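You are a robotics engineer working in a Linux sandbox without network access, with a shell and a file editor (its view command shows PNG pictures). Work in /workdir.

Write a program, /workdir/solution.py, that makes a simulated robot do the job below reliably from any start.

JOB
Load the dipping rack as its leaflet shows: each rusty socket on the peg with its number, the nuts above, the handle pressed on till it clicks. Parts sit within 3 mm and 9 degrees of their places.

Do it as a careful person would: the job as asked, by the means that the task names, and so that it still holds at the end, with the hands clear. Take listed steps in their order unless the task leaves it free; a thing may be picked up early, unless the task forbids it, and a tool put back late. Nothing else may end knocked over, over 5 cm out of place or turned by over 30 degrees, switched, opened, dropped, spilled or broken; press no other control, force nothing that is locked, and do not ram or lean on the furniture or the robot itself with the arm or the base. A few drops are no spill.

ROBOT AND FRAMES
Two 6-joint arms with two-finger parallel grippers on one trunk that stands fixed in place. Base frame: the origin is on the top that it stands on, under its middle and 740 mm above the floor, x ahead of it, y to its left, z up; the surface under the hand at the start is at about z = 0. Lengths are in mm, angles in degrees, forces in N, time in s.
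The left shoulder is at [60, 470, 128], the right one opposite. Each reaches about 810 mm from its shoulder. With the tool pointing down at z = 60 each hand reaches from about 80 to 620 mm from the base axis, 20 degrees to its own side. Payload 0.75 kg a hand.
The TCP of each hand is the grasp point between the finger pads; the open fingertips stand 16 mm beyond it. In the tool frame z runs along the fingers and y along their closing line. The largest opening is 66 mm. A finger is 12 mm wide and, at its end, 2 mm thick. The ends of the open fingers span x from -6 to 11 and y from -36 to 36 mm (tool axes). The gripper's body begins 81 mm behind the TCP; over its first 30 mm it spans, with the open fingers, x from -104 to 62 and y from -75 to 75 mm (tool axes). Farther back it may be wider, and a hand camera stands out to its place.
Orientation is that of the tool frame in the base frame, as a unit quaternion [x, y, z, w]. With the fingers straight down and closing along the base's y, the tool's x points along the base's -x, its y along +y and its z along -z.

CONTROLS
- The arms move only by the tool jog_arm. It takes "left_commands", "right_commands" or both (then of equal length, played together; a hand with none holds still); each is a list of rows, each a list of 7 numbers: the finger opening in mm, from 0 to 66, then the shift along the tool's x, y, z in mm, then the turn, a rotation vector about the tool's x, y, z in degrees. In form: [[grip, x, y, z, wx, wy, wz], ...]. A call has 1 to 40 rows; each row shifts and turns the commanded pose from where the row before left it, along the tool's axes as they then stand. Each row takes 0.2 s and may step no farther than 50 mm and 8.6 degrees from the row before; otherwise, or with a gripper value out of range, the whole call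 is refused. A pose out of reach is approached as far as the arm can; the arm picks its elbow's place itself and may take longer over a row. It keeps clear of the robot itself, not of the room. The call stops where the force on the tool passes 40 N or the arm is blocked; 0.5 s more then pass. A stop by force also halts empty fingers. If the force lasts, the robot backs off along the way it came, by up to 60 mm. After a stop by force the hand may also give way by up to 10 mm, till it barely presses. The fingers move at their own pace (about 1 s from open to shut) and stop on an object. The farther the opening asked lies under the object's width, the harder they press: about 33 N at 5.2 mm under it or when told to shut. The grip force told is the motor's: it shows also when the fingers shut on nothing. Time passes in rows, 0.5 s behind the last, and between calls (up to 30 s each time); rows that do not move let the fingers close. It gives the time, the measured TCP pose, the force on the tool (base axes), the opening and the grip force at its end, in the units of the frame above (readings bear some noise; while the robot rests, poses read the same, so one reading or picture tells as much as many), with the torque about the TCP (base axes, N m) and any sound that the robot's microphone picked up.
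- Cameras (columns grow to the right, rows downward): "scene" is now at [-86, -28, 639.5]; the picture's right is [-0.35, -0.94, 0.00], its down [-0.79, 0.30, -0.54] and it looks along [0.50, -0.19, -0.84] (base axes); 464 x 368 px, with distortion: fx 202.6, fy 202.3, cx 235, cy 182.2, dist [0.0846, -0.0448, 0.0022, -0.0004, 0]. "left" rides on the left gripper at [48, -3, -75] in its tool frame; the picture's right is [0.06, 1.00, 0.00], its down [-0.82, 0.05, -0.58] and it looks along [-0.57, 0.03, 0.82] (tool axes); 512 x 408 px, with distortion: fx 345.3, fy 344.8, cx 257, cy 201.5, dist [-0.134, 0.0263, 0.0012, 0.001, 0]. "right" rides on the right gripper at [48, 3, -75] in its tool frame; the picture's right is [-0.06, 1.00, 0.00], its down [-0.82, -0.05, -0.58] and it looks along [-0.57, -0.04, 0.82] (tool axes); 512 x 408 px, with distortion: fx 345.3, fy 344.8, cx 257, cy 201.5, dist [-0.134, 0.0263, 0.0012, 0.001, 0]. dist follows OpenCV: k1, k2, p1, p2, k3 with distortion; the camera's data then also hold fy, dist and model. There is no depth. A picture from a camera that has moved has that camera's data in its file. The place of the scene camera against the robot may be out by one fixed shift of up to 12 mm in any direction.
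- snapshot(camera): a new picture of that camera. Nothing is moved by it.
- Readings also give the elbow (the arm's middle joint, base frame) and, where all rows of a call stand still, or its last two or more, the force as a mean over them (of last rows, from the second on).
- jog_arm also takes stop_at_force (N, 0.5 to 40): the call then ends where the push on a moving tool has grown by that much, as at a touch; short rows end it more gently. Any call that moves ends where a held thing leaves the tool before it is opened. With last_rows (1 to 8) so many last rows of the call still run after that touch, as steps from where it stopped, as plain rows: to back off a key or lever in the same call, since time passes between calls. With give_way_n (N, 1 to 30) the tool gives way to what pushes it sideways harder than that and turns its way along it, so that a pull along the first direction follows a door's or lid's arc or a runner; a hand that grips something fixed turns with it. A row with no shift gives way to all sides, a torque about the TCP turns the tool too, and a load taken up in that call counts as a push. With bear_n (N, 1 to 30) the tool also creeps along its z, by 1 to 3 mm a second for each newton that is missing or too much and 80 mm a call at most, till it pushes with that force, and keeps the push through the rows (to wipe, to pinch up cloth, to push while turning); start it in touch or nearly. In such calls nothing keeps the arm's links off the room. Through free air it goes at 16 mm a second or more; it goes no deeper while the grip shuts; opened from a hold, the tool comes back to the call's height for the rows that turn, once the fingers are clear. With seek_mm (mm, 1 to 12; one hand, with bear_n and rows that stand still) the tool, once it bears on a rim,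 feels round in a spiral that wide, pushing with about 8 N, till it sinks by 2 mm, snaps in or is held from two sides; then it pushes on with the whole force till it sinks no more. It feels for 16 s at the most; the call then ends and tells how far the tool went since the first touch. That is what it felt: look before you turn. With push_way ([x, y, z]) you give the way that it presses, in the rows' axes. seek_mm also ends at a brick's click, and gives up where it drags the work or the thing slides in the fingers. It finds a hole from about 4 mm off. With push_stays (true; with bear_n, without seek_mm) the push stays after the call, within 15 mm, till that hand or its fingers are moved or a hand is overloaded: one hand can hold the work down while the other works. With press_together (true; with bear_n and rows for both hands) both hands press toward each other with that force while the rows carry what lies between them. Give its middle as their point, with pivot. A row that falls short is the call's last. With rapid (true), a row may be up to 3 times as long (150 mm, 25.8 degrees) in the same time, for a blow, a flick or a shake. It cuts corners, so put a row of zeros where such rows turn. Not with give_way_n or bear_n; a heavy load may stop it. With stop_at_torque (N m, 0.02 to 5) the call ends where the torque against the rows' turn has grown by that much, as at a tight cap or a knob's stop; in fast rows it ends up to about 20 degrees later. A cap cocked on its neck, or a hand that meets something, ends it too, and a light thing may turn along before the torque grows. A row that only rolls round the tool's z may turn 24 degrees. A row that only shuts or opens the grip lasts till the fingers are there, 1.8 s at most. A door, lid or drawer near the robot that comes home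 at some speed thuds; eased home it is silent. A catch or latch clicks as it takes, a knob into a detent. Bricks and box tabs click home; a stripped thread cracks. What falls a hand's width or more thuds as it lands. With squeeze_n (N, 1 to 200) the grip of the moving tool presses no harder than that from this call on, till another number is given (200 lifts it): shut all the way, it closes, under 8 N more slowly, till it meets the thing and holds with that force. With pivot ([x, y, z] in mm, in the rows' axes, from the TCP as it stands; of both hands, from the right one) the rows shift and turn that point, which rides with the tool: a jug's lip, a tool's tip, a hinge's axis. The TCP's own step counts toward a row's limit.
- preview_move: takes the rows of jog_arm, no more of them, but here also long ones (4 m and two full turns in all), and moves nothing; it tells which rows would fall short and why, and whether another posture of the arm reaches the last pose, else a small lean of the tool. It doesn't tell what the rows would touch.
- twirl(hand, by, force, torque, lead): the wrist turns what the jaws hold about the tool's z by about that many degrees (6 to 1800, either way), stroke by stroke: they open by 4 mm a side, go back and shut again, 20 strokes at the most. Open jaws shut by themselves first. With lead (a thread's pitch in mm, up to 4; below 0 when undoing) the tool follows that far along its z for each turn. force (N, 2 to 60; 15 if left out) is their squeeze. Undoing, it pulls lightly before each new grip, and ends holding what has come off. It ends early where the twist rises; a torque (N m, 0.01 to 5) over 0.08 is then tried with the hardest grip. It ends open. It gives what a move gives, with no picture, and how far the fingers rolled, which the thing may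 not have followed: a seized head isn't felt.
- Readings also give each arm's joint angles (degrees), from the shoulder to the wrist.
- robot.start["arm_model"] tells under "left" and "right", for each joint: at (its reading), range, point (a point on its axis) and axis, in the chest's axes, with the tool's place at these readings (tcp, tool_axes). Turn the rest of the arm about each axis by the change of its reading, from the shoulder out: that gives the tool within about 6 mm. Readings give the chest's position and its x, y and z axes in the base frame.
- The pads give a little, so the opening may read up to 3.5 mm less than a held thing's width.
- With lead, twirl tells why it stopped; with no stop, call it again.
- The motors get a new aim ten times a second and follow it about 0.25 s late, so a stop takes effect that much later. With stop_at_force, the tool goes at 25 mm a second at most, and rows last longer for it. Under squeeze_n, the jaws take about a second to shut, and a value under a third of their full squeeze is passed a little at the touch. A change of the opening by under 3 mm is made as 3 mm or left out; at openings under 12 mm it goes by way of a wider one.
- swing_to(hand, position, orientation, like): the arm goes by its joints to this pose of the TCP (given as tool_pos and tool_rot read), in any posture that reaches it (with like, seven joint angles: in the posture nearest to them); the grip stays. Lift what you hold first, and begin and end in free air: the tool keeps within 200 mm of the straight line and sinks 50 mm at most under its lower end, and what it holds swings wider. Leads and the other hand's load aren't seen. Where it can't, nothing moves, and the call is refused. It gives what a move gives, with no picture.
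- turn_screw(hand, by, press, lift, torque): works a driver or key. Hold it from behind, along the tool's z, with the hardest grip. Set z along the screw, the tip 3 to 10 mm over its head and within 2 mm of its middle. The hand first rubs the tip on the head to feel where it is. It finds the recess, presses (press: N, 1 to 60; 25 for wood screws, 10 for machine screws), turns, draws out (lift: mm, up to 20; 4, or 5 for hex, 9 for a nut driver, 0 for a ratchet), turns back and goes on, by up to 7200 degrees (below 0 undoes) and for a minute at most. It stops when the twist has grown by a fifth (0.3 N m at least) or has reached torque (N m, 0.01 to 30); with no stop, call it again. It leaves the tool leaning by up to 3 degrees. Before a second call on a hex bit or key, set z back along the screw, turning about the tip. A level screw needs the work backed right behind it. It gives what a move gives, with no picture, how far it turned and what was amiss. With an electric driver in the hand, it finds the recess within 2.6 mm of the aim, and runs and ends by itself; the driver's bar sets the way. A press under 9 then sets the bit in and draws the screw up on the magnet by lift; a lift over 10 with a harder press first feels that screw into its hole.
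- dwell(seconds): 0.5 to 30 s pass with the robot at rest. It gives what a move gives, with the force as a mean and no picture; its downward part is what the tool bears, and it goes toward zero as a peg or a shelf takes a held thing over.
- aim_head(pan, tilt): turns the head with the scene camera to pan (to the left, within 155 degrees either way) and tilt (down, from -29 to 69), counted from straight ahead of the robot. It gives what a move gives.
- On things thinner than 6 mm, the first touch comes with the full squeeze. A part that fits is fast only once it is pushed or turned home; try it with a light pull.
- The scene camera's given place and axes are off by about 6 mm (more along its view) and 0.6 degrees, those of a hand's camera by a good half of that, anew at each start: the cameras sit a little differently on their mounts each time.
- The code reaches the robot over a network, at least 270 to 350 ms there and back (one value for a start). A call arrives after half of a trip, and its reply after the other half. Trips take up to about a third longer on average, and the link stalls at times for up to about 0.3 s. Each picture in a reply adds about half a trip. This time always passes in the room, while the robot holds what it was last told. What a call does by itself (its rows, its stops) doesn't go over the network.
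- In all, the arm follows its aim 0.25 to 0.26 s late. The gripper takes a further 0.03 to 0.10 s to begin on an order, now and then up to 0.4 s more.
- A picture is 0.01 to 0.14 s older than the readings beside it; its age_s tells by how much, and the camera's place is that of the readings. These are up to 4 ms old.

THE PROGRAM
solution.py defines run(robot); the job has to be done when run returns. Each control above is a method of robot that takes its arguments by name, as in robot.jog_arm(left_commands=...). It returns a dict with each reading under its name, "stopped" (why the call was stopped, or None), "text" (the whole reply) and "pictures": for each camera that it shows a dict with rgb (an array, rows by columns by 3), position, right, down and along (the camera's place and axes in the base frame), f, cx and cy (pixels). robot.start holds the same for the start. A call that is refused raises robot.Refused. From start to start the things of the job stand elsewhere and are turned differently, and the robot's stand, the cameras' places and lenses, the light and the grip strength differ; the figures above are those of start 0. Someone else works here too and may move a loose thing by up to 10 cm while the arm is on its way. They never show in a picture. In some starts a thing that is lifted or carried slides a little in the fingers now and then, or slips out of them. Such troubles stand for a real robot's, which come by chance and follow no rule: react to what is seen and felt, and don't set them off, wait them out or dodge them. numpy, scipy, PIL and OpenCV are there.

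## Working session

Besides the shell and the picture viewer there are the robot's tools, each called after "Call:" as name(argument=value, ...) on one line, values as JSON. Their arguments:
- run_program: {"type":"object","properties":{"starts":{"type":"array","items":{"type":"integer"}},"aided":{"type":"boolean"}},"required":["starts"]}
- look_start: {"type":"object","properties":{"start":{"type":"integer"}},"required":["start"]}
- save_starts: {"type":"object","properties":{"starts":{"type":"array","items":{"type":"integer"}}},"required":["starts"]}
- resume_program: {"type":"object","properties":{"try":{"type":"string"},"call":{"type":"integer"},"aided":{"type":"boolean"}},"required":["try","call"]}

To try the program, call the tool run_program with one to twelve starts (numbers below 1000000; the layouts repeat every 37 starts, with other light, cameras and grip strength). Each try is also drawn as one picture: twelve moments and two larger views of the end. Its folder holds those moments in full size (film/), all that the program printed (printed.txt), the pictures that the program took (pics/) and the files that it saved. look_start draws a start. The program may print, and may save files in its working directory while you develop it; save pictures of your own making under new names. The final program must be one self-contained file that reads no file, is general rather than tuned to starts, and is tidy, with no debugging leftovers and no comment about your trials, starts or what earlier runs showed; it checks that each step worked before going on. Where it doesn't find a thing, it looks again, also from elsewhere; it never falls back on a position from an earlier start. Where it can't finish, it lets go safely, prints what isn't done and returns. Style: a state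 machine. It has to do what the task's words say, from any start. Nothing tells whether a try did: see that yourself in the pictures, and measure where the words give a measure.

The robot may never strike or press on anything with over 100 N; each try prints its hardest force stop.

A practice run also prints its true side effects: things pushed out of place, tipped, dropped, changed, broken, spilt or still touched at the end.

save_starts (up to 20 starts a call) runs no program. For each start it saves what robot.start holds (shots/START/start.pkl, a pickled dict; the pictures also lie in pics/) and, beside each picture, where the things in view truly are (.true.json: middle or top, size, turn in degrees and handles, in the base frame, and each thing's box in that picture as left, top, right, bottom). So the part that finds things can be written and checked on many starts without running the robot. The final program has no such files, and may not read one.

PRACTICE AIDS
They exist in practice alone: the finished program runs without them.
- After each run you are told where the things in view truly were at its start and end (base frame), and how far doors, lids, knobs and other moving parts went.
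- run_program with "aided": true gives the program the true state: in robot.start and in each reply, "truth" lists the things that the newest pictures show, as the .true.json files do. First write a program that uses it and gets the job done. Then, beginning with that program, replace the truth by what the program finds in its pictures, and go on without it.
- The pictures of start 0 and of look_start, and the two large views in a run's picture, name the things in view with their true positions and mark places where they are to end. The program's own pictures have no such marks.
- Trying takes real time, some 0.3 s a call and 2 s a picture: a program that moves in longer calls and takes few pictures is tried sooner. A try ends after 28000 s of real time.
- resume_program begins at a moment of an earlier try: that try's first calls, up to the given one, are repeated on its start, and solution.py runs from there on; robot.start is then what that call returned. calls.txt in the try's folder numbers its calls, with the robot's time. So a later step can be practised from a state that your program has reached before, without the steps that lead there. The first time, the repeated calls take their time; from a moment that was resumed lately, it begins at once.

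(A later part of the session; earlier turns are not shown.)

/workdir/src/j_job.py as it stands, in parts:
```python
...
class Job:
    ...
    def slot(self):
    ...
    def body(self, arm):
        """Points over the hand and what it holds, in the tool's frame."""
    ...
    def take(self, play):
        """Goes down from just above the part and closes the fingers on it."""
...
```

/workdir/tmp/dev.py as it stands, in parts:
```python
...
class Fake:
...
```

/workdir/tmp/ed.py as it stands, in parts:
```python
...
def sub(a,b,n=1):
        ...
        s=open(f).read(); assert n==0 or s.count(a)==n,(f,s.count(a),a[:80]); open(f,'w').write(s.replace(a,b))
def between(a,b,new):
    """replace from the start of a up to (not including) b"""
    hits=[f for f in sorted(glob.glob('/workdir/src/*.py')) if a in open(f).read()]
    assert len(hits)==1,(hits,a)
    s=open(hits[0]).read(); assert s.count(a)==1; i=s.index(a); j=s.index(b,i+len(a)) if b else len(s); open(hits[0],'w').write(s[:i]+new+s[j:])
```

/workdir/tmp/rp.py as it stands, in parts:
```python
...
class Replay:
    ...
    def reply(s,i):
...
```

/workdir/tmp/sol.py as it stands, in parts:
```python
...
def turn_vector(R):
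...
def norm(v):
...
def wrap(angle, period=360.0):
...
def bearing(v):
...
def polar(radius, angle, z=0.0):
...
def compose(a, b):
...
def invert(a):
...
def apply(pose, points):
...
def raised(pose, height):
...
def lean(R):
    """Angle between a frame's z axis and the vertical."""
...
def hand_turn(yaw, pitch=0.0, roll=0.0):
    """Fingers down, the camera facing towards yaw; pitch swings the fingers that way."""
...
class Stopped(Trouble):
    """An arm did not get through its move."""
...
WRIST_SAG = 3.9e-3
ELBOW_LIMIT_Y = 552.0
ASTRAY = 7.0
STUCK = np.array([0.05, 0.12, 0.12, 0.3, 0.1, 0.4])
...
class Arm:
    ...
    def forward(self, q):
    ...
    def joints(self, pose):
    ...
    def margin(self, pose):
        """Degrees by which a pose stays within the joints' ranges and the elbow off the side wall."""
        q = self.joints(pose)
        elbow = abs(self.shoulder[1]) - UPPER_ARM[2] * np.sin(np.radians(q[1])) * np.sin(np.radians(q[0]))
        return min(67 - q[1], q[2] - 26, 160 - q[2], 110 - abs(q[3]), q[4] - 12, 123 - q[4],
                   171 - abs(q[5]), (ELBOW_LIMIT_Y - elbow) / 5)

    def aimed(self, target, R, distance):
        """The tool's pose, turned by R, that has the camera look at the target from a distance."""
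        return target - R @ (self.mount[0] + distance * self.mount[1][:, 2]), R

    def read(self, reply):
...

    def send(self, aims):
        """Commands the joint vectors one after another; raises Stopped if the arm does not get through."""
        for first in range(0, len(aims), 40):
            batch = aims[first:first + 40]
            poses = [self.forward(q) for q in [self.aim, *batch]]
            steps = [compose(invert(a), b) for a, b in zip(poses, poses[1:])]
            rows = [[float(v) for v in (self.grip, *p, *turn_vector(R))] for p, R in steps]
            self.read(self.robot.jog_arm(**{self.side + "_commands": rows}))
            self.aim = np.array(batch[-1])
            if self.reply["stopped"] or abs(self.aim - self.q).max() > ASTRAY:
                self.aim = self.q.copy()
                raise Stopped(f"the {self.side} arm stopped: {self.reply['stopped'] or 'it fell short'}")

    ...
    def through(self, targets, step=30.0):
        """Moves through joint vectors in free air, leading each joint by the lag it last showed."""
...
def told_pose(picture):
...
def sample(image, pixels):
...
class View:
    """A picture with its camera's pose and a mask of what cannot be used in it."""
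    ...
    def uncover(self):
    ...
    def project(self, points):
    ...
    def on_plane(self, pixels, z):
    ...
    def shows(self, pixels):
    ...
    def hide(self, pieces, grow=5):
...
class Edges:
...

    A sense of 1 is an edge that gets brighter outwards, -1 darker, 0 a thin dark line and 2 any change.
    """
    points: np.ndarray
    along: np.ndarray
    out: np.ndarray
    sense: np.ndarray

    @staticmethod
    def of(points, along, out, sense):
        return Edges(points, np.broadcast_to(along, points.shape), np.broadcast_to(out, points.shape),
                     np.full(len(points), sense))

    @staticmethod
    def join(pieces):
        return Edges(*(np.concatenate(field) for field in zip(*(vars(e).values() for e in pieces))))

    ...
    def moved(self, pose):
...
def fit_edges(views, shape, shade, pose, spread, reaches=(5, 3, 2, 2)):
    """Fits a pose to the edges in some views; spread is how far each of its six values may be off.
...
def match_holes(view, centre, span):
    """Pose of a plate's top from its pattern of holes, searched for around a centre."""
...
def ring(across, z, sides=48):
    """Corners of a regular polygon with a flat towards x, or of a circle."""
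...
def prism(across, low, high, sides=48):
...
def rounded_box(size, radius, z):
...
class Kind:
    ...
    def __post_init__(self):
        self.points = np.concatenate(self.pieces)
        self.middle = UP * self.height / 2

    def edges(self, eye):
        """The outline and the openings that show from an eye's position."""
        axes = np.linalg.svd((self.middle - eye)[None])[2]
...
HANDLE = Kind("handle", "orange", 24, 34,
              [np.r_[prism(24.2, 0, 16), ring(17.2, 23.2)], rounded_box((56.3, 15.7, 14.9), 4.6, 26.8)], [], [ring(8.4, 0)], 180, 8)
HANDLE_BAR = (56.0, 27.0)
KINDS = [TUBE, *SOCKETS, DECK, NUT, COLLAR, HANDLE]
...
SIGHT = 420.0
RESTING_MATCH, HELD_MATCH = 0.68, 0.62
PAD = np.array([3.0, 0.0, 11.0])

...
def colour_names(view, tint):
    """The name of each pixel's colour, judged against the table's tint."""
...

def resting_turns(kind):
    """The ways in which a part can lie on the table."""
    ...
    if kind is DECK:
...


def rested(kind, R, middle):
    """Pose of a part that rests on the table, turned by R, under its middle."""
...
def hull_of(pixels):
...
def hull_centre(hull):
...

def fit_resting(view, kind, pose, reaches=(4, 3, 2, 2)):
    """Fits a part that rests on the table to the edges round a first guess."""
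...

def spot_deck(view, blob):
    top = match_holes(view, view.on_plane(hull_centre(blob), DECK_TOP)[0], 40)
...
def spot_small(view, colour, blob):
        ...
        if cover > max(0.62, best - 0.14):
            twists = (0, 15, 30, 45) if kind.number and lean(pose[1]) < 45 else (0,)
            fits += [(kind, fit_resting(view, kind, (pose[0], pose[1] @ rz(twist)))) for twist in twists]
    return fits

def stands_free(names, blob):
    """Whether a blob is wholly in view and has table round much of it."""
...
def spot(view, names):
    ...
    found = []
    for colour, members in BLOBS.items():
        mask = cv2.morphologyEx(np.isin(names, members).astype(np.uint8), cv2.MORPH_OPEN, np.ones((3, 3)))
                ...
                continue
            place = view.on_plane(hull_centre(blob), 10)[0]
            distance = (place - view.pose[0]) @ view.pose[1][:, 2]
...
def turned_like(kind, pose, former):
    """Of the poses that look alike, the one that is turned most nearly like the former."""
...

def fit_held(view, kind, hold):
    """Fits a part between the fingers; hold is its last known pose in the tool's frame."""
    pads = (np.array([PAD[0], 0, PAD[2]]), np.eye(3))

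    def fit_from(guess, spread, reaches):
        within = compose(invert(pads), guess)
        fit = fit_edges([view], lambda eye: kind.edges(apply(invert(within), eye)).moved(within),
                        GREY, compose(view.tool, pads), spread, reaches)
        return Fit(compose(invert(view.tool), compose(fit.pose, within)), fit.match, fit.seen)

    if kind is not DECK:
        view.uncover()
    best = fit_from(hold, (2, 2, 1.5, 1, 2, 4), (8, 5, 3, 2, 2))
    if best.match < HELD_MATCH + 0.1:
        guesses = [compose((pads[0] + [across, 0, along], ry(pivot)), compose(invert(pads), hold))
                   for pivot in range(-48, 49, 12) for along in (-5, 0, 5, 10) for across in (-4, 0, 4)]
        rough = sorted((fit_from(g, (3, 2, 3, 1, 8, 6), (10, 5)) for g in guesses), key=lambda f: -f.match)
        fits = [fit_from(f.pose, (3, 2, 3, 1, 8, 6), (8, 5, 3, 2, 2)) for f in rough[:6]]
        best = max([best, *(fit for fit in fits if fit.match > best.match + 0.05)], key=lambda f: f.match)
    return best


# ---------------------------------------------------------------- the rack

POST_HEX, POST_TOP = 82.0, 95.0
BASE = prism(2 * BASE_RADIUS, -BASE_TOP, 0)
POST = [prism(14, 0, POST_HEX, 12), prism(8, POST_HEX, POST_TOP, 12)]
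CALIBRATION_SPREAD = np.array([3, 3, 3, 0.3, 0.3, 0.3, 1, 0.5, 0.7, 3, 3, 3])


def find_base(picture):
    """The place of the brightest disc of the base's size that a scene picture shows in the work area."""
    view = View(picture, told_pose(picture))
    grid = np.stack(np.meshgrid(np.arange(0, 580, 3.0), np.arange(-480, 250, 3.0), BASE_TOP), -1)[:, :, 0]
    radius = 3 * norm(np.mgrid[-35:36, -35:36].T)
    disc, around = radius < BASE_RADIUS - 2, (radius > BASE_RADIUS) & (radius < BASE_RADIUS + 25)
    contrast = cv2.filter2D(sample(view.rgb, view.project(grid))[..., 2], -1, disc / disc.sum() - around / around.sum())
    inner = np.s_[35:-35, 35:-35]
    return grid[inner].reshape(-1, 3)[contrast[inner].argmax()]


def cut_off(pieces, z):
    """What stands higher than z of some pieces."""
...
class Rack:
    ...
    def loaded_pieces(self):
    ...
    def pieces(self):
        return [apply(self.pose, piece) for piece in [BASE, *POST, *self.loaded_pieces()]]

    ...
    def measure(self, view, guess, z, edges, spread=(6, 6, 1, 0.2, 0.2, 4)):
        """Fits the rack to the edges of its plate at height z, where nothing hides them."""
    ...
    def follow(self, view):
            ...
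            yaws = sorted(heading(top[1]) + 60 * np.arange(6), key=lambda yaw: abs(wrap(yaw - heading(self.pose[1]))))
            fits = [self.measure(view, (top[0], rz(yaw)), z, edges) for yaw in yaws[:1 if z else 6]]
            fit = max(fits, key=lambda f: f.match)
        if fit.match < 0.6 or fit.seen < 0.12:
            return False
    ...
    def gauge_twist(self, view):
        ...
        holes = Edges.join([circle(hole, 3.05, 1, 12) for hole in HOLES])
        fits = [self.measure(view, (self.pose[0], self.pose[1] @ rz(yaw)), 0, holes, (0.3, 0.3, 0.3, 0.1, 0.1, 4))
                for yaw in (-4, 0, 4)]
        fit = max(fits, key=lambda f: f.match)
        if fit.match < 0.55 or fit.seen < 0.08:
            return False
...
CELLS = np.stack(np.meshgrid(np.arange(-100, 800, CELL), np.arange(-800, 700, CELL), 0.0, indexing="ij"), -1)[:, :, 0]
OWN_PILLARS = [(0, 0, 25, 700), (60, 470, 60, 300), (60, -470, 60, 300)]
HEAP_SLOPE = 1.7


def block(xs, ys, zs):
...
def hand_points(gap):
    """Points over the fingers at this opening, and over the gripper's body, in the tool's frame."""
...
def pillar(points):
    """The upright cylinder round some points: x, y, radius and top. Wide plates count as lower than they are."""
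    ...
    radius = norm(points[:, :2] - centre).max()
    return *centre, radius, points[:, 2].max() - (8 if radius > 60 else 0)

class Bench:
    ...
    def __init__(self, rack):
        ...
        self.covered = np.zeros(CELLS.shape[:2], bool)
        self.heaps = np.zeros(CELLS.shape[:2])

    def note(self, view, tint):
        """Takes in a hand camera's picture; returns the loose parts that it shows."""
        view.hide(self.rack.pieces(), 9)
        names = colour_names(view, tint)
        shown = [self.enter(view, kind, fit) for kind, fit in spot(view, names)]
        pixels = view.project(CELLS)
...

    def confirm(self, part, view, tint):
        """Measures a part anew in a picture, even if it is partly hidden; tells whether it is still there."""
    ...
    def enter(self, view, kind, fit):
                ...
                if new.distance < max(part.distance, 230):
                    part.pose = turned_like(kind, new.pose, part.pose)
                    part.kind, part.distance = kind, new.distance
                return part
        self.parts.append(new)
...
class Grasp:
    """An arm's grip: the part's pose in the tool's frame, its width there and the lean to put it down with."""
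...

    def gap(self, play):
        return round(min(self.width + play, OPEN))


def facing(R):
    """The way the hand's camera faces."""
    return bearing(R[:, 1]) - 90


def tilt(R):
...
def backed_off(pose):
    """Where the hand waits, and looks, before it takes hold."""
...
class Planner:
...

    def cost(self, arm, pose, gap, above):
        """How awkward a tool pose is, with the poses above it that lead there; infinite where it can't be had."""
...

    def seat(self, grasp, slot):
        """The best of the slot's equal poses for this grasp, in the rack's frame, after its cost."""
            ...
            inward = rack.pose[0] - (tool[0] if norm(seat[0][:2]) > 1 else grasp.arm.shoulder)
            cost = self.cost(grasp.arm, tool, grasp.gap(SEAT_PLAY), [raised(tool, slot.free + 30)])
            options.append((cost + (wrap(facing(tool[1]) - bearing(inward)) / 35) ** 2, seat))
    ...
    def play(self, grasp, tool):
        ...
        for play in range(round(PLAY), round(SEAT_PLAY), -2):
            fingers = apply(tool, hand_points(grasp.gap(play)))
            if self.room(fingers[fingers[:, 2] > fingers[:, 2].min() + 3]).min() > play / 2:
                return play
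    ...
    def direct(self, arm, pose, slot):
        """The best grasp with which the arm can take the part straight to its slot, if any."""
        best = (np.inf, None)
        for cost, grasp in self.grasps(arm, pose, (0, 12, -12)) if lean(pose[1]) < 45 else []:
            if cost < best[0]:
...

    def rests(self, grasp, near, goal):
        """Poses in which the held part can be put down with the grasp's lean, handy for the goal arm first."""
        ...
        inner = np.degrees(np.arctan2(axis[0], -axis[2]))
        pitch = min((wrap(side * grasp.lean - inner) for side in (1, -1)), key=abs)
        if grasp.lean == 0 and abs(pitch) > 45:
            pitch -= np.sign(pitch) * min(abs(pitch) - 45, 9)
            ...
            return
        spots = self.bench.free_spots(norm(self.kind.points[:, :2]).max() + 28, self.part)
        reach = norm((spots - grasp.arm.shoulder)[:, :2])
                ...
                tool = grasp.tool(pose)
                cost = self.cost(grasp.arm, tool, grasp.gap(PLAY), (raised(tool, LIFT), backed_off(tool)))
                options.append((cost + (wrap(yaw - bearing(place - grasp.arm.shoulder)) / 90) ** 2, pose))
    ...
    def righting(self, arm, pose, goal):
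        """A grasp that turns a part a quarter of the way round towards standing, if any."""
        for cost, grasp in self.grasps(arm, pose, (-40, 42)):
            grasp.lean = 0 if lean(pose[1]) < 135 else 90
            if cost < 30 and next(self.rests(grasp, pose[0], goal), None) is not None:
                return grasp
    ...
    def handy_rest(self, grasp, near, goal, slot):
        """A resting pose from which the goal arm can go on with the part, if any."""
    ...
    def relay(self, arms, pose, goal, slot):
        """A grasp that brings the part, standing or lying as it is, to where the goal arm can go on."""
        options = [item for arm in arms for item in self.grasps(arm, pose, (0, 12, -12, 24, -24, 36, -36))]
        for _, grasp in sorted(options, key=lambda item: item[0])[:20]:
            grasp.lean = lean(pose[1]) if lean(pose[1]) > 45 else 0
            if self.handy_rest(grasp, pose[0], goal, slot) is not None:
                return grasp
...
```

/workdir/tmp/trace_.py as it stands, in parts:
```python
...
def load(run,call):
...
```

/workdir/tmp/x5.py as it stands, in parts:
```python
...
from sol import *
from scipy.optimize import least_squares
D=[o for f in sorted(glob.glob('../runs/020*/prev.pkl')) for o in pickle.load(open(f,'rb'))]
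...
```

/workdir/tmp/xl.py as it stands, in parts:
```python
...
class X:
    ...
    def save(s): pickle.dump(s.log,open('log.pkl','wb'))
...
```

```bash
cd /workdir/tmp
cat > x7.py <<'E'
from dev import *
from sol import *
for d in sorted(glob.glob('../runs/01[4678]_*')):
    st,log=pickle.load(open(d+'/log.pkl','rb'))
    Q=[]
    for i,(n,kw,r) in enumerate(log):
        if not isinstance(r,dict) or 'right_joint angles' not in r or n!='jog_arm': continue
        q=r['right_joint angles']; l=[k for k in r if 'leant' in k]
        if l: print(d[-11:],i+1,q,r['right_elbow'],l[0][4:])
        else: Q.append(q[:2]+r['right_elbow']+r['left_joint angles'][:2])
    Q=np.array(Q); k=Q[:,1].argmin(); j=Q[:,3].argmin(); print('   ',d[-11:],'free: min q2',Q[k,:5],'min y',Q[j,:5],'left min q2',Q[Q[:,6].argmin(),5:])
E
python x7.py
```

```text
    /014_start8 free: min q2 [  15.3  -39.2  -78.  -507.9  397.8] min y [  15.3  -39.2  -78.  -507.9  397.8] left min q2 [ 20.3 -21.3]
    /016_start8 free: min q2 [  25.6  -31.7  -35.9 -516.   415. ] min y [  25.6  -31.7  -35.9 -516.   415. ] left min q2 [ 20.3 -21.3]
/017_start4 535 [23.9, -29.6, 0.0, 144.4, 0.5, 65.1, 0.1] [-27.9, -508.9, 418.0] right upper arm leant on something, up to 15 N
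    /017_start4 free: min q2 [  11.1  -29.5  -34.  -488.   418.9] min y [  39.8  -20.3   23.1 -501.1  430. ] left min q2 [ 22.  -21.4]
    /017_start5 free: min q2 [  -2.7  -33.2  -54.1 -464.9  411.8] min y [  27.   -26.1  -10.1 -505.9  424. ] left min q2 [ 19.7 -21.8]
    /017_start6 free: min q2 [  -5.4  -32.9  -52.9 -459.   412. ] min y [  26.7  -29.9  -27.1 -514.   418. ] left min q2 [ 20.8 -20.2]
/018_start0 527 [23.1, -31.8, 0.0, 135.0, 2.5, 76.3, 40.9] [-39.0, -512.2, 414.1] right upper arm leant on something, up to 19 N
/018_start0 528 [23.3, -31.7, 0.0, 134.8, 2.5, 76.3, 40.9] [-38.0, -512.0, 414.9] right upper arm leant on something, up to 6 N
    /018_start0 free: min q2 [ -14.1  -30.4  -37.  -446.   417. ] min y [  48.3  -18.1   36.  -496.9  431.9] left min q2 [ 18.4 -22.1]
    /018_start1 free: min q2 [   0.   -39.   -82.9 -470.   399.1] min y [  47.9  -17.9   35.9 -495.9  432. ] left min q2 [ 20.3 -20.7]
018_start10 630 [20.7, -36.0, 0.0, 148.8, 1.6, 65.4, -40.7] [-59.9, -515.0, 406.0] right upper arm leant on something, up to 21 N
018_start10 632 [33.8, -20.3, 0.0, 143.0, 0.8, 54.7, 5.9] [20.0, -496.8, 429.9] right upper arm leant on something, up to 24 N
    018_start10 free: min q2 [  20.   -25.6  -10.9 -495.9  423.7] min y [  33.4  -22.1   11.9 -502.   428. ] left min q2 [ 20.1 -21.9]
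    018_start11 free: min q2 [  23.7  -33.3  -45.1 -516.   411. ] min y [  23.7  -33.3  -45.1 -516.   411. ] left min q2 [ 18.8 -22. ]
018_start12 594 [21.6, -32.3, 0.0, 151.5, -1.4, 61.8, -28.2] [-42.0, -509.9, 412.9] right upper arm leant on something, up to 10 N
018_start12 595 [22.8, -29.7, 0.0, 153.5, -0.7, 57.5, -26.9] [-29.1, -508.1, 418.0] right upper arm leant on something, up to 10 N
018_start12 609 [25.1, -30.7, 0.0, 148.3, -0.4, 63.5, -23.4] [-32.0, -512.9, 416.1] right upper arm leant on something, up to 42 N
018_start12 610 [25.1, -30.7, 0.0, 148.3, -0.4, 63.5, -23.4] [-32.0, -512.9, 416.1] right upper arm leant on something, up to 9 N
018_start12 611 [32.3, -23.5, 0.0, 142.7, -1.4, 61.6, 160.8] [5.0, -505.0, 427.1] right upper arm leant on something, up to 4 N
018_start12 629 [22.3, -31.9, 0.0, 149.8, -2.2, 62.0, -27.7] [-40.0, -511.2, 414.0] right upper arm leant on something, up to 8 N
018_start12 631 [22.3, -31.9, 0.0, 149.9, -2.2, 62.0, -27.7] [-40.0, -511.2, 414.0] right upper arm leant on something, up to 12 N
018_start12 632 [19.1, -29.9, 0.0, 151.9, -1.4, 57.9, -30.7] [-32.0, -502.0, 418.2] right upper arm leant on something, up to 13 N
018_start12 665 [21.3, -32.5, 0.0, 150.0, -0.7, 63.2, -27.8] [-43.1, -509.8, 412.9] right upper arm leant on something, up to 15 N
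018_start12 667 [21.3, -32.5, 0.0, 150.0, -0.7, 63.4, -28.1] [-43.1, -509.8, 412.9] right upper arm leant on something, up to 15 N
018_start12 668 [21.8, -29.6, 0.0, 152.0, -1.0, 58.3, -28.0] [-30.1, -506.0, 418.0] right upper arm leant on something, up to 15 N
    018_start12 free: min q2 [  21.6  -32.3  -42.  -510.1  413.9] min y [  22.2  -32.   -39.8 -511.   414. ] left min q2 [ 19.8 -21.1]
    018_start13 free: min q2 [  21.7  -28.1  -22.2 -503.1  421. ] min y [  29.3  -26.9  -11.9 -510.   423. ] left min q2 [ 18.3 -21.5]
    018_start14 free: min q2 [  24.1  -29.   -25.3 -507.9  419. ] min y [  23.8  -29.   -26.  -508.   419. ] left min q2 [ 19.2 -21.5]
018_start15 637 [18.0, -31.8, 0.0, 144.1, 0.8, 68.7, 139.8] [-41.9, -503.0, 414.2] right upper arm leant on something, up to 22 N
018_start15 639 [10.7, -29.6, 0.0, 145.8, 2.2, 69.7, 94.0] [-34.9, -487.9, 417.9] right upper arm leant on something, up to 23 N
    018_start15 free: min q2 [ -18.6  -31.4  -40.  -435.9  415. ] min y [  20.8  -29.8  -31.  -505.2  418.1] left min q2 [ 19.9 -21.4]
    /018_start2 free: min q2 [  13.   -25.6  -14.  -487.2  424. ] min y [ -10.2   23.   229.  -500.   380.9] left min q2 [ 20.6 -21.6]
    /018_start3 free: min q2 [   0.2  -38.1  -78.  -470.   401. ] min y [  22.2  -25.9  -11.9 -498.8  424.1] left min q2 [ 20.4 -21.3]
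    /018_start7 free: min q2 [  -9.7  -20.7   10.  -461.   429.9] min y [  49.1  -18.2   36.  -498.   431.9] left min q2 [ 21.1 -20.8]
    /018_start9 free: min q2 [   7.4  -36.1  -68.1 -486.8  406. ] min y [  33.3  -23.2    6.9 -505.   426.9] left min q2 [ 18.7 -21.5]
```

```bash
cd /workdir; ls runs/018_start12/film runs/018_start15/film; python - <<'E'
from PIL import Image
import glob
ims=[]
for r in ('018_start12','018_start15','018_start0','018_start10'):
    f=sorted(glob.glob(f'runs/{r}/film/*.png'))
    im=Image.open(f[-3] if len(f)>12 else f[-1]).convert('RGB'); print(f[-3:],im.size); ims.append(im.resize((640,int(640*im.size[1]/im.size[0]))))
W,H=ims[0].size
m=Image.new('RGB',(2*W,2*H))
for i,im in enumerate(ims): m.paste(im,((i%2)*W,(i//2)*H))
m.save('tmp/m.png')
E
```

```text
runs/018_start12/film:
00_0s.png
01_43s.png
02_82s.png
03_135s.png
04_188s.png
05_266s.png
06_366s.png
07_504s.png
08_658s.png
09_812s.png
10_951s.png
11_1090s.png

runs/018_start15/film:
00_0s.png
01_41s.png
02_80s.png
03_123s.png
04_171s.png
05_245s.png
06_381s.png
07_522s.png
08_680s.png
09_795s.png
10_929s.png
11_1064s.png
['runs/018_start12/film/09_812s.png', 'runs/018_start12/film/10_951s.png', 'runs/018_start12/film/11_1090s.png'] (640, 400)
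['runs/018_start15/film/09_795s.png', 'runs/018_start15/film/10_929s.png', 'runs/018_start15/film/11_1064s.png'] (640, 400)
['runs/018_start0/film/09_916s.png', 'runs/018_start0/film/10_1130s.png', 'runs/018_start0/film/11_1255s.png'] (640, 400)
['runs/018_start10/film/09_961s.png', 'runs/018_start10/film/10_1183s.png', 'runs/018_start10/film/11_1378s.png'] (640, 400)
```

View /workdir/tmp/m.png

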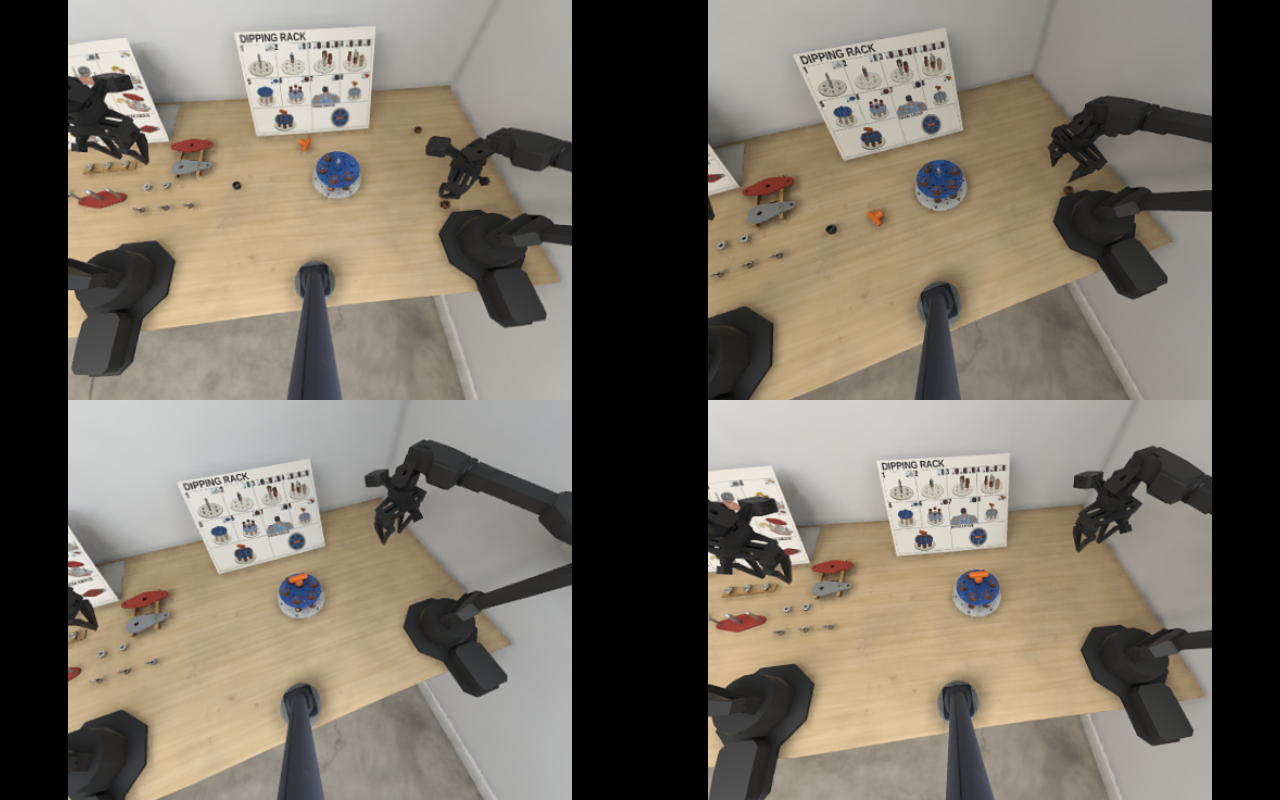

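```bash
cd /workdir/tmp; cat > x8.py <<'E'
from dev import *
from sol import *
res=[];ims=[]
for n in range(37):
    st=Fake(n).start; pic=st['pictures']['scene']; v=View(pic,told_pose(pic))
    xs=np.arange(-150,750,3.); ys=np.arange(-900,-300,3.)
    g=np.stack(np.meshgrid(xs,ys,0.,indexing='ij'),-1)[:,:,0]; px=v.project(g); im=sample(v.rgb,px); ok=v.shows(px)
    t=np.log(im.clip(0)+8); b=t[...,2]-t[...,0]
    pb=find_base(pic); pr=v.project(pb*[1,1,0]+polar(110,np.arange(0,360,5.))); c=np.log(sample(v.rgb,pr)+8); wood=np.median(c[:,2]-c[:,0]); 
    lum=t[...,1]; W=(abs(b-wood)<.13)&ok&(lum>np.median(c[:,1])-.6); Gy=(b>wood+.22)&ok&(lum>np.median(c[:,1])-.6)
    E=np.roll(W,-2,1)&np.roll(W,-4,1)&np.roll(Gy,2,1)&np.roll(Gy,4,1)
    P=g[E][:,:2]-[60,-470]; best=(0,)
    for th in np.arange(-40,40,.5):
        d=P@[-np.sin(np.radians(th)),-np.cos(np.radians(th))]; h,e=np.histogram(d,np.arange(60,400,4)); h=h[1:]+h[:-1]
        if h.max()>best[0]: best=(h.max(),th,e[h.argmax()+1])
    res.append(best); print(n,best,end=' | ')
E
python x8.py
```

```text
0 (np.int64(558), np.float64(0.0), np.int64(164)) | 1 (np.int64(437), np.float64(-0.5), np.int64(168)) | 2 (np.int64(627), np.float64(0.0), np.int64(224)) | 3 (np.int64(582), np.float64(0.0), np.int64(172)) | 4 (np.int64(504), np.float64(0.5), np.int64(172)) | 5 (np.int64(581), np.float64(-0.5), np.int64(156)) | 6 (np.int64(656), np.float64(0.0), np.int64(272)) | 7 (np.int64(520), np.float64(0.0), np.int64(172)) | 8 (np.int64(559), np.float64(0.5), np.int64(276)) | 9 (np.int64(558), np.float64(-0.5), np.int64(164)) | 10 (np.int64(525), np.float64(0.0), np.int64(164)) | 11 (np.int64(460), np.float64(0.5), np.int64(260)) | 12 (np.int64(486), np.float64(0.5), np.int64(168)) | 13 (np.int64(456), np.float64(0.5), np.int64(192))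 | 14 (np.int64(513), np.float64(-1.0), np.int64(152)) | 15 (np.int64(527), np.float64(0.5), np.int64(168)) | 16 (np.int64(536), np.float64(-0.5), np.int64(148)) | 17 (np.int64(512), np.float64(-0.5), np.int64(176)) | 18 (np.int64(549), np.float64(0.0), np.int64(200)) | 19 (np.int64(549), np.float64(-0.5), np.int64(156)) | 20 (np.int64(579), np.float64(0.0), np.int64(212)) | 21 (np.int64(507), np.float64(0.5), np.int64(152)) | 22 (np.int64(491), np.float64(0.0), np.int64(148)) | 23 (np.int64(523), np.float64(-1.0), np.int64(220)) | 24 (np.int64(663), np.float64(0.0), np.int64(164)) | 25 (np.int64(580), np.float64(-0.5), np.int64(180)) | 26 (np.int64(477), np.float64(0.0), np.int64(148)) | 27 (np.int64(637), np.float64(0.0), np.int64(164)) | 28 (np.int64(532), np.float64(-0.5), np.int64(148)) | 29 (np.int64(562), np.float64(-0.5), np.int64(252)) | 30 (np.int64(633), np.float64(0.0), np.int64(160)) | 31 (np.int64(492), np.float64(-0.5), np.int64(160)) | 32 (np.int64(476), np.float64(-0.5), np.int64(168)) | 33 (np.int64(504), np.float64(-0.5), np.int64(168)) | 34 (np.int64(518), np.float64(-0.5), np.int64(156)) | 35 (np.int64(659), np.float64(0.0), np.int64(172)) | 36 (np.int64(500), np.float64(0.0), np.int64(160)) | 
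```

```bash
cd /workdir; cp -r src tmp/src_018
cd tmp; cat > ed1.py <<'E'
from ed import *
# ---- arm
sub("ELBOW_LIMIT_Y = 552.0\n","FARTHEST_BACK = -15.0\nOWN_AXES = np.array([[0.0, 0.0], [60.0, 470.0], [60.0, -470.0]])\n")
between('''        """Degrees by which a pose stays within the joints' ranges and''','''    def aimed(''','''        """Degrees by which a pose stays within the joints' ranges and keeps the upper arm off the wall."""
        q = self.joints(pose)
        return min(3 * (q[1] - FARTHEST_BACK), 67 - q[1], q[2] - 26, 160 - q[2], 110 - abs(q[3]),
                   q[4] - 12, 123 - q[4], 171 - abs(q[5]))

    def allows(self, pose, gap):
        """Whether the robot lets the hand take a pose; it is asked about those near its own body."""
        inward = min(OWN_AXES - pose[0][:2], key=norm)
        if norm(inward) > 215:
            return True
        way = np.linspace(self.aim, self.joints((pose[0] + 5 * np.r_[inward / norm(inward), -1], pose[1])), 20)
        short = self.robot.preview_move(**self.rows(way, gap)).get(f"{self.side} hand would fall short", "")
        return str(len(way) - 1) not in short.split("(")[0]

''')
between('''    def send(self, aims):''','''    def between(''','''    def rows(self, aims, grip):
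        poses = [self.forward(q) for q in [self.aim, *aims]]
        steps = [compose(invert(a), b) for a, b in zip(poses, poses[1:])]
        return {self.side + "_commands": [[float(v) for v in (grip, *p, *turn_vector(R))] for p, R in steps]}

    def send(self, aims):
        """Commands the joint vectors one after another; raises Stopped if the arm does not get through."""
        for first in range(0, len(aims), 40):
            batch = aims[first:first + 40]
            self.read(self.robot.jog_arm(**self.rows(batch, self.grip)))
            self.aim = np.array(batch[-1])
            short = abs(self.aim - self.q).max() > ASTRAY or any("out of reach" in key for key in self.reply)
            if self.reply["stopped"] or short:
                self.aim = self.q.copy()
                raise Stopped(f"the {self.side} arm stopped: {self.reply['stopped'] or 'it fell short'}")

''')
# ---- parts
sub('''              [np.r_[prism(24.2, 0, 16), ring(17.2, 23.2)], rounded_box((56.3, 15.7, 14.9), 4.6, 26.8)], [], [ring(8.4, 0)], 180, 8)''',
'''              [np.r_[prism(24.2, 0, 16), ring(17.2, 23.2)], rounded_box((56.3, 15.7, 14.9), 4.6, 26.8)],
              [], [ring(8.4, 0)], 180, 8)''')
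sub('''        self.middle = UP * self.height / 2
''','''        self.middle = UP * self.height / 2
        self.radius = norm(self.points[:, :2]).max()
        self.reversible = self.number == 0 and len(self.pieces) == 1
''')
sub("norm(self.kind.points[:, :2]).max() + 28","self.kind.radius + 28")
# ---- spotting
between('''def resting_turns(kind):''','''def rested(''','''def blobs(names, colour):
    """The outlines of the patches of a colour."""
    mask = cv2.morphologyEx(np.isin(names, BLOBS[colour]).astype(np.uint8), cv2.MORPH_OPEN, np.ones((3, 3)))
    mask = cv2.morphologyEx(mask, cv2.MORPH_CLOSE, np.ones((5, 5)))
    hulls = [hull_of(outline[:, 0]) for outline in cv2.findContours(mask, cv2.RETR_EXTERNAL, cv2.CHAIN_APPROX_SIMPLE)[0]]
    return [hull for hull in hulls if cv2.contourArea(hull) > 120]


def resting_turns(kind):
    """The ways in which a part can rest on the table, as far as their outlines differ."""
    upright = [rz(yaw) for yaw in np.arange(0, kind.period or 1, 10)]
    if kind is DECK:
        return upright
    lying = rx(HANDLE_LEAN) if kind is HANDLE else rx(90) @ rz(30)
    return upright + [rz(yaw) @ lying for yaw in range(0, 360 if kind is HANDLE else 180, 10)]


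''')
between('''def fit_resting(view, kind, pose''','''def spot_deck(''','''def fit_part(views, kind, pose, frame, spread, reaches):
    """Fits a part to the edges round a first guess, by shifting and turning a frame that it rides in."""
    within = compose(invert(frame), pose)
    fit = fit_edges(views, lambda eye: kind.edges(apply(invert(within), eye)).moved(within),
                    GREY, frame, spread, reaches)
    return Fit(compose(fit.pose, within), fit.match, fit.seen)


def fit_resting(view, kind, pose, reaches=(4, 3, 2, 2)):
    """Fits a part that keeps its height and its lean."""
    return fit_part([view], kind, pose, (pose[0] * [1, 1, 0], np.eye(3)), ON_TABLE, reaches)


def best_of(fits):
    return max(fits, key=lambda fit: fit.match)


''')
sub('''            twists = (0, 15, 30, 45) if kind.number and lean(pose[1]) < 45 else (0,)
            fits += [(kind, fit_resting(view, kind, (pose[0], pose[1] @ rz(twist)))) for twist in twists]
''','''            for flip, twist in product((0, 180), (0, 15, 30, 45)) if kind.number else [(0, 0)]:
                turned = rested(kind, pose[1] @ rx(flip) @ rz(twist), apply(pose, kind.middle))
                fits.append((kind, fit_resting(view, kind, turned)))
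''')
between('''    for colour, members in BLOBS.items():''','''            place = view.on_plane(hull_centre(blob), 10)''','''    for colour in BLOBS:
        for blob in blobs(names, colour):
            if colour != "blue" and not stands_free(names, blob):
                continue
''')
between('''def fit_held(view, kind, hold):''',None,'''def fit_held(view, kind, hold):
    """Fits a part between the fingers; hold is its last known pose in the tool's frame."""
    def fit_from(guess, spread, reaches):
        fit = fit_part([view], kind, compose(view.tool, guess), compose(view.tool, pads), spread, reaches)
        return Fit(compose(invert(view.tool), fit.pose), fit.match, fit.seen)

    pads = (PAD, np.eye(3))
    if kind is not DECK:
        view.uncover()
    best = fit_from(hold, (2, 2, 1.5, 1, 2, 4), (8, 5, 3, 2, 2))
    if best.match < HELD_MATCH + 0.1:
        guesses = [compose((PAD + [across, 0, along], ry(pivot)), compose(invert(pads), hold))
                   for pivot in range(-48, 49, 12) for along in (-5, 0, 5, 10) for across in (-4, 0, 4)]
        rough = sorted((fit_from(g, (3, 2, 3, 1, 8, 6), (10, 5)) for g in guesses), key=lambda f: -f.match)
        other = best_of(fit_from(f.pose, (3, 2, 3, 1, 8, 6), (8, 5, 3, 2, 2)) for f in rough[:6])
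        best = other if other.match > best.match + 0.05 else best
    return best


def filled_poses(views, tint, kind, place, pillars):
    """Poses round a place in which a part best fills the space that has its colour in all the views."""
    half = round((45 + kind.radius) / VOXEL)
    grid = place * [1, 1, 0] + VOXEL * np.moveaxis(np.mgrid[-half:half + 1, -half:half + 1, -2:58], 0, -1)
    votes = 0
    for view in views:
        marks = np.full(view.hidden.shape, -1, np.float32)
        for blob in blobs(colour_names(view, tint), kind.colour):
            cv2.fillConvexPoly(marks, blob.astype(np.int32), 1)
        votes = votes + sample(marks * (view.hidden == 0), view.project(grid))
    for x, y, radius, top in [*pillars, (0, 0, np.inf, 0)]:
        votes[(norm(grid[..., :2] - (x, y)) < radius - 3) & (grid[..., 2] < top - 1)] = -len(views)
    dense = uniform_filter(votes, round(0.7 * kind.width / VOXEL), mode="constant")
    centres = np.unravel_index(dense.argmax(), dense.shape) + np.mgrid[-3:4, -3:4, -3:4].reshape(3, -1).T
    cloud = (kind.points - kind.middle)[::len(kind.points) // 48]
    cloud = np.r_[0.9 * cloud, 0.5 * cloud] / VOXEL
    found = []
    for R in Rotation.random(500, random_state=0).as_matrix():
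        cells = centres[:, None] + np.round(cloud @ R.T).astype(int)
        scores = votes.take(np.ravel_multi_index(cells.T, votes.shape, mode="clip")).mean(0)
        middle = grid[0, 0, 0] + VOXEL * centres[scores.argmax()]
        found.append((scores.max(), (middle - R @ kind.middle, R)))
    return [pose for score, pose in sorted(found, key=lambda item: -item[0])[:16] if score > 0.4]


def fit_stray(views, tint, kind, place, pillars):
    """Fits a part that may lie in any way, on or against other things, to several views of a place."""
    if kind is DECK:
        tops = [match_holes(view, place * [1, 1, 0] + UP * z, 50) for view in views for z in (10, 55, 100)]
        guesses = [compose(top, (-DECK_TOP * UP, np.eye(3))) for top in tops if top]
    else:
        guesses = filled_poses(views, tint, kind, place, pillars)
    fits = [fit_part(views, kind, pose, (apply(pose, kind.middle), pose[1]), (4, 4, 4, 12, 12, 20), (8, 6, 4, 3, 2, 2))
            for pose in guesses]
    return best_of([Fit(None, 0, 0), *(fit for fit in fits if fit.seen > 0.3)])


''')
sub("RESTING_MATCH, HELD_MATCH = 0.68, 0.62\n","RESTING_MATCH, HELD_MATCH, STRAY_MATCH = 0.68, 0.62, 0.5\nVOXEL = 2.5\n")
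sub("from scipy.optimize import","from scipy.ndimage import uniform_filter\nfrom scipy.optimize import")
# ---- rack
sub('''CALIBRATION_SPREAD =''','''PEGS = [prism(9, 0, 10, 4) @ rz(-angle) + polar(PEG_CIRCLE, angle) for angle in PEG_ANGLES]
CALIBRATION_SPREAD =''')
sub("[BASE, *POST, *self.loaded_pieces()]","[BASE, *POST, *PEGS, *self.loaded_pieces()]")
sub('''            fits = [self.measure(view, (top[0], rz(yaw)), z, edges) for yaw in yaws[:1 if z else 6]]
            fit = max(fits, key=lambda f: f.match)
''','''            fit = best_of(self.measure(view, (top[0], rz(yaw)), z, edges) for yaw in yaws[:1 if z else 6])
''')
sub('''        fits = [self.measure(view, (self.pose[0], self.pose[1] @ rz(yaw)), 0, holes, (0.3, 0.3, 0.3, 0.1, 0.1, 4))
                for yaw in (-4, 0, 4)]
        fit = max(fits, key=lambda f: f.match)
''','''        spread = (0.3, 0.3, 0.3, 0.1, 0.1, 4)
        fit = best_of(self.measure(view, (self.pose[0], self.pose[1] @ rz(yaw)), 0, holes, spread) for yaw in (-4, 0, 4))
''')
# ---- bench
sub("OWN_PILLARS = [(0, 0, 25, 700), (60, 470, 60, 300), (60, -470, 60, 300)]","OWN_PILLARS = np.r_[np.c_[OWN_AXES, [30, 65, 65], [700, 300, 300]], np.c_[OWN_AXES, [55, 100, 100], [80, 25, 25]]]")
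sub('''        self.heaps = np.zeros(CELLS.shape[:2])

    def note(self, view, tint):
        """Takes in a hand camera's picture; returns the loose parts that it shows."""
''','''        self.heaps = np.zeros(CELLS.shape[:2])
        self.tried = []

    def note(self, view, tint):
        """Takes in a hand camera's picture; returns the loose parts that it shows."""
        view = copy(view)
''')
between('''    def confirm(self, part, view, tint):''','''    @staticmethod
    def is_gone''','''    def masked(self, view, parts):
        """A copy of the view in which these parts and all that stands on the rack's plates are hidden."""
        pieces = self.rack.pieces() + [piece for part in parts for piece in part.pieces()]
        pieces = [points for points in pieces if pillar(points)[2] < WIDE]
        z = self.rack.plate()[0]
        beside, over, plate = copy(view), copy(view), copy(view)
        beside.hide(pieces)
        over.hide(cut_off(pieces, BASE_TOP + z))
        plate.hide([apply(self.rack.pose, ring(2 * DECK_RADIUS, z))], 1)
        beside.hidden = np.where(plate.hidden, over.hidden, beside.hidden)
        return beside

    def unexplained(self, view, tint, kind, parts):
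        """Places where a picture has a patch of a part's colour and size that is none of these parts."""
        view = self.masked(view, parts)
        for blob in blobs(colour_names(view, tint), kind.colour):
            place = view.on_plane(hull_centre(blob), 20)[0]
            if norm((place - self.rack.pose[0])[:2]) < BASE_RADIUS:
                place = view.on_plane(hull_centre(blob), 20 + self.rack.plate()[0])[0]
            distance = norm(place - view.pose[0])
            radius = np.sqrt(cv2.contourArea(blob) / np.pi) * distance / view.focal[0]
            if distance < SIGHT and 0.4 < radius / kind.radius < 3:
                yield place

    def confirm(self, part, view):
        """Measures a part anew, as far as a picture shows it; tells whether it may still be there."""
        view = self.masked(view, [other for other in self.parts if other is not part])
        fit = best_of(fit_resting(view, part.kind, (part.pose[0] + shift, part.pose[1]), (8, 5, 3, 2, 2))
                      for shift in polar(np.array([0, 3, 3, 3, 3]), 90.0 * np.arange(5)))
        if fit.seen > 0.4 and fit.match > STRAY_MATCH:
            part.pose = fit.pose
        return fit.seen <= 0.4 or fit.match > STRAY_MATCH

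''')
sub("(8 if radius > 60 else 0)","(8 if radius > WIDE else 0)")
sub("HEAP_SLOPE = 1.7\n","HEAP_SLOPE = 1.7\nWIDE = 60.0\n")
sub('''                    part.pose = turned_like(kind, new.pose, part.pose)
                    part.kind, part.distance = kind, new.distance
''','''                    part.kind, part.pose, part.distance = kind, new.pose, new.distance
''')
# ---- plan
sub('''    def gap(self, play):
        return round(min(self.width + play, OPEN))
''','''    def gap(self, play):
        return round(min(self.width + play, OPEN))

    def holds(self):
        return self.arm.gap > self.width - 7.5

    def by_ends(self):
        return abs(self.hold[1][1, 2]) > 0.5
''')
between('''    def cost(self, arm, pose, gap, above):''','''    def seat(self''','''    def cost(self, grasp, tool, above):
        """How awkward a tool pose is, with the poses above it that lead there; infinite where it can't be had."""
        margin = min(grasp.arm.margin(pose) for pose in (tool, *above))
        if margin < 0 or apply(tool, HAND_BODY)[:, 2].min() < 10:
            return np.inf
        room = self.room(apply(tool, hand_points(grasp.gap(SEAT_PLAY))))
        if room.min() < 1:
            return np.inf
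        return (np.maximum(16 - room, 0) ** 2).sum() / 20 + max(18 - margin, 0) ** 2 / 25

    def grips(self, pose):
        """Ways to close on the part: the point between the pads, the camera's yaw and the width."""
        kind, R = self.kind, pose[1]
        if kind is HANDLE and lean(R) > 45 and abs(R[2, 0]) < 0.4:
            width, height = HANDLE_BAR
            return [(apply(pose, UP * height), bearing(R[:, 0]) + yaw, width) for yaw in (90, 270)]
        point = apply(pose, UP * (kind.grip_height if lean(R) < 45 or kind is HANDLE else kind.height / 2))
        if abs(R[2, 2]) > 0.97:
            yaws = bearing(R[:, 0]) + np.array({NUT: range(30, 360, 60), HANDLE: (0, 180)}.get(kind, range(0, 360, 15)))
        else:
            yaws = bearing(R[:, 2]) + np.arange(0, 360, 90 if abs(R[2, 2]) < 0.35 and kind is not HANDLE else 180)
        if len(kind.pieces) > 1:
            return [(point, yaw, kind.width) for yaw in yaws]
        return [(point, yaw, np.ptp(kind.points @ R.T @ polar(1, yaw + 90))) for yaw in yaws]

    def grasps(self, arms, pose, pitches):
        """The grasps that the arms can make, as pairs of cost and grasp, the best first."""
        found = []
        floor = apply(pose, self.kind.points)[:, 2].min()
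        for arm, (point, yaw, width), pitch in product(arms, self.grips(pose), pitches):
            R = hand_turn(yaw, pitch)
            tool = (point - R @ PAD, R)
            tool = raised(tool, max(0, floor + 2 - apply(tool, hand_points(30))[:20, 2].min()))
            grasp = Grasp(arm, compose(invert(tool), pose), width)
            cost = self.cost(grasp, tool, (raised(tool, LIFT), backed_off(tool)))
            cost += abs(pitch) / 4 + (wrap(yaw - bearing(pose[0] - arm.shoulder)) / 60) ** 2
            cost += 10 * sum(norm(p - tool[0]) < 12 and norm(turn_vector(M.T @ R)) < 20 for p, M in self.bench.tried)
            found.append((cost, grasp, tool))
        for cost, grasp, tool in sorted((item for item in found if item[0] < np.inf), key=lambda item: item[0]):
            if (self.room(apply(backed_off(tool), hand_points(OPEN))).min() > 3
                    and grasp.arm.allows(tool, grasp.gap(PLAY)) and grasp.arm.allows(backed_off(tool), OPEN)):
                yield cost, grasp

''')
sub("cost = self.cost(grasp.arm, tool, grasp.gap(SEAT_PLAY), [raised(tool, slot.free + 30)])","cost = self.cost(grasp, tool, [raised(tool, slot.free + 30)])")
sub("fingers = apply(tool, hand_points(grasp.gap(play)))\n","fingers = apply(tool, hand_points(grasp.gap(play))[:-len(HAND_BODY)])\n")
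between('''        best = (np.inf, None)
        for cost, grasp in self.grasps(arm, pose, (0, 12, -12))''','''    def rests(''','''        best = (60, None)
        for cost, grasp in self.grasps([arm], pose, (0, 12, -12)) if lean(pose[1]) < 45 else []:
            if cost >= best[0]:
                break
            best = min(best, (cost + self.seat(grasp, slot)[0], grasp), key=lambda item: item[0])
        return best[1]

''')
sub("        pitch = min((wrap(side * grasp.lean - inner) for side in (1, -1)), key=abs)\n","        pitch = 0 if grasp.by_ends() else min((wrap(side * grasp.lean - inner) for side in (1, -1)), key=abs)\n")
sub("cost = self.cost(grasp.arm, tool, grasp.gap(PLAY), (raised(tool, LIFT), backed_off(tool)))","cost = self.cost(grasp, tool, (raised(tool, LIFT), backed_off(tool)))")
sub("self.grasps(arm, pose, (-40, 42)):","self.grasps([arm], pose, (-40, 42)):")
sub("if cost < 30 and next(","if cost < 30 and not grasp.by_ends() and next(")
between('''        options = [item for arm in arms for item in self.grasps(''','''            if self.handy_rest(grasp, pose[0], goal, slot) is not None''','''        for _, grasp in islice(self.grasps(arms, pose, (0, 12, -12, 24, -24, 36, -36)), 20):
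            leans = (0, HANDLE_LEAN if self.kind is HANDLE else 90, 180)
            grasp.lean = min(leans, key=lambda angle: abs(angle - lean(pose[1])))
''')
E
python ed1.py; grep -n "tip" ../src/j_job.py | head
```

```text
76:            for twist, tip in sorted(ways, key=lambda way: abs(way[0]) + 4 * abs(way[1])):
77:                pose = arm.aimed(target, hand_turn(wish + twist, pitch + tip), distance)
```

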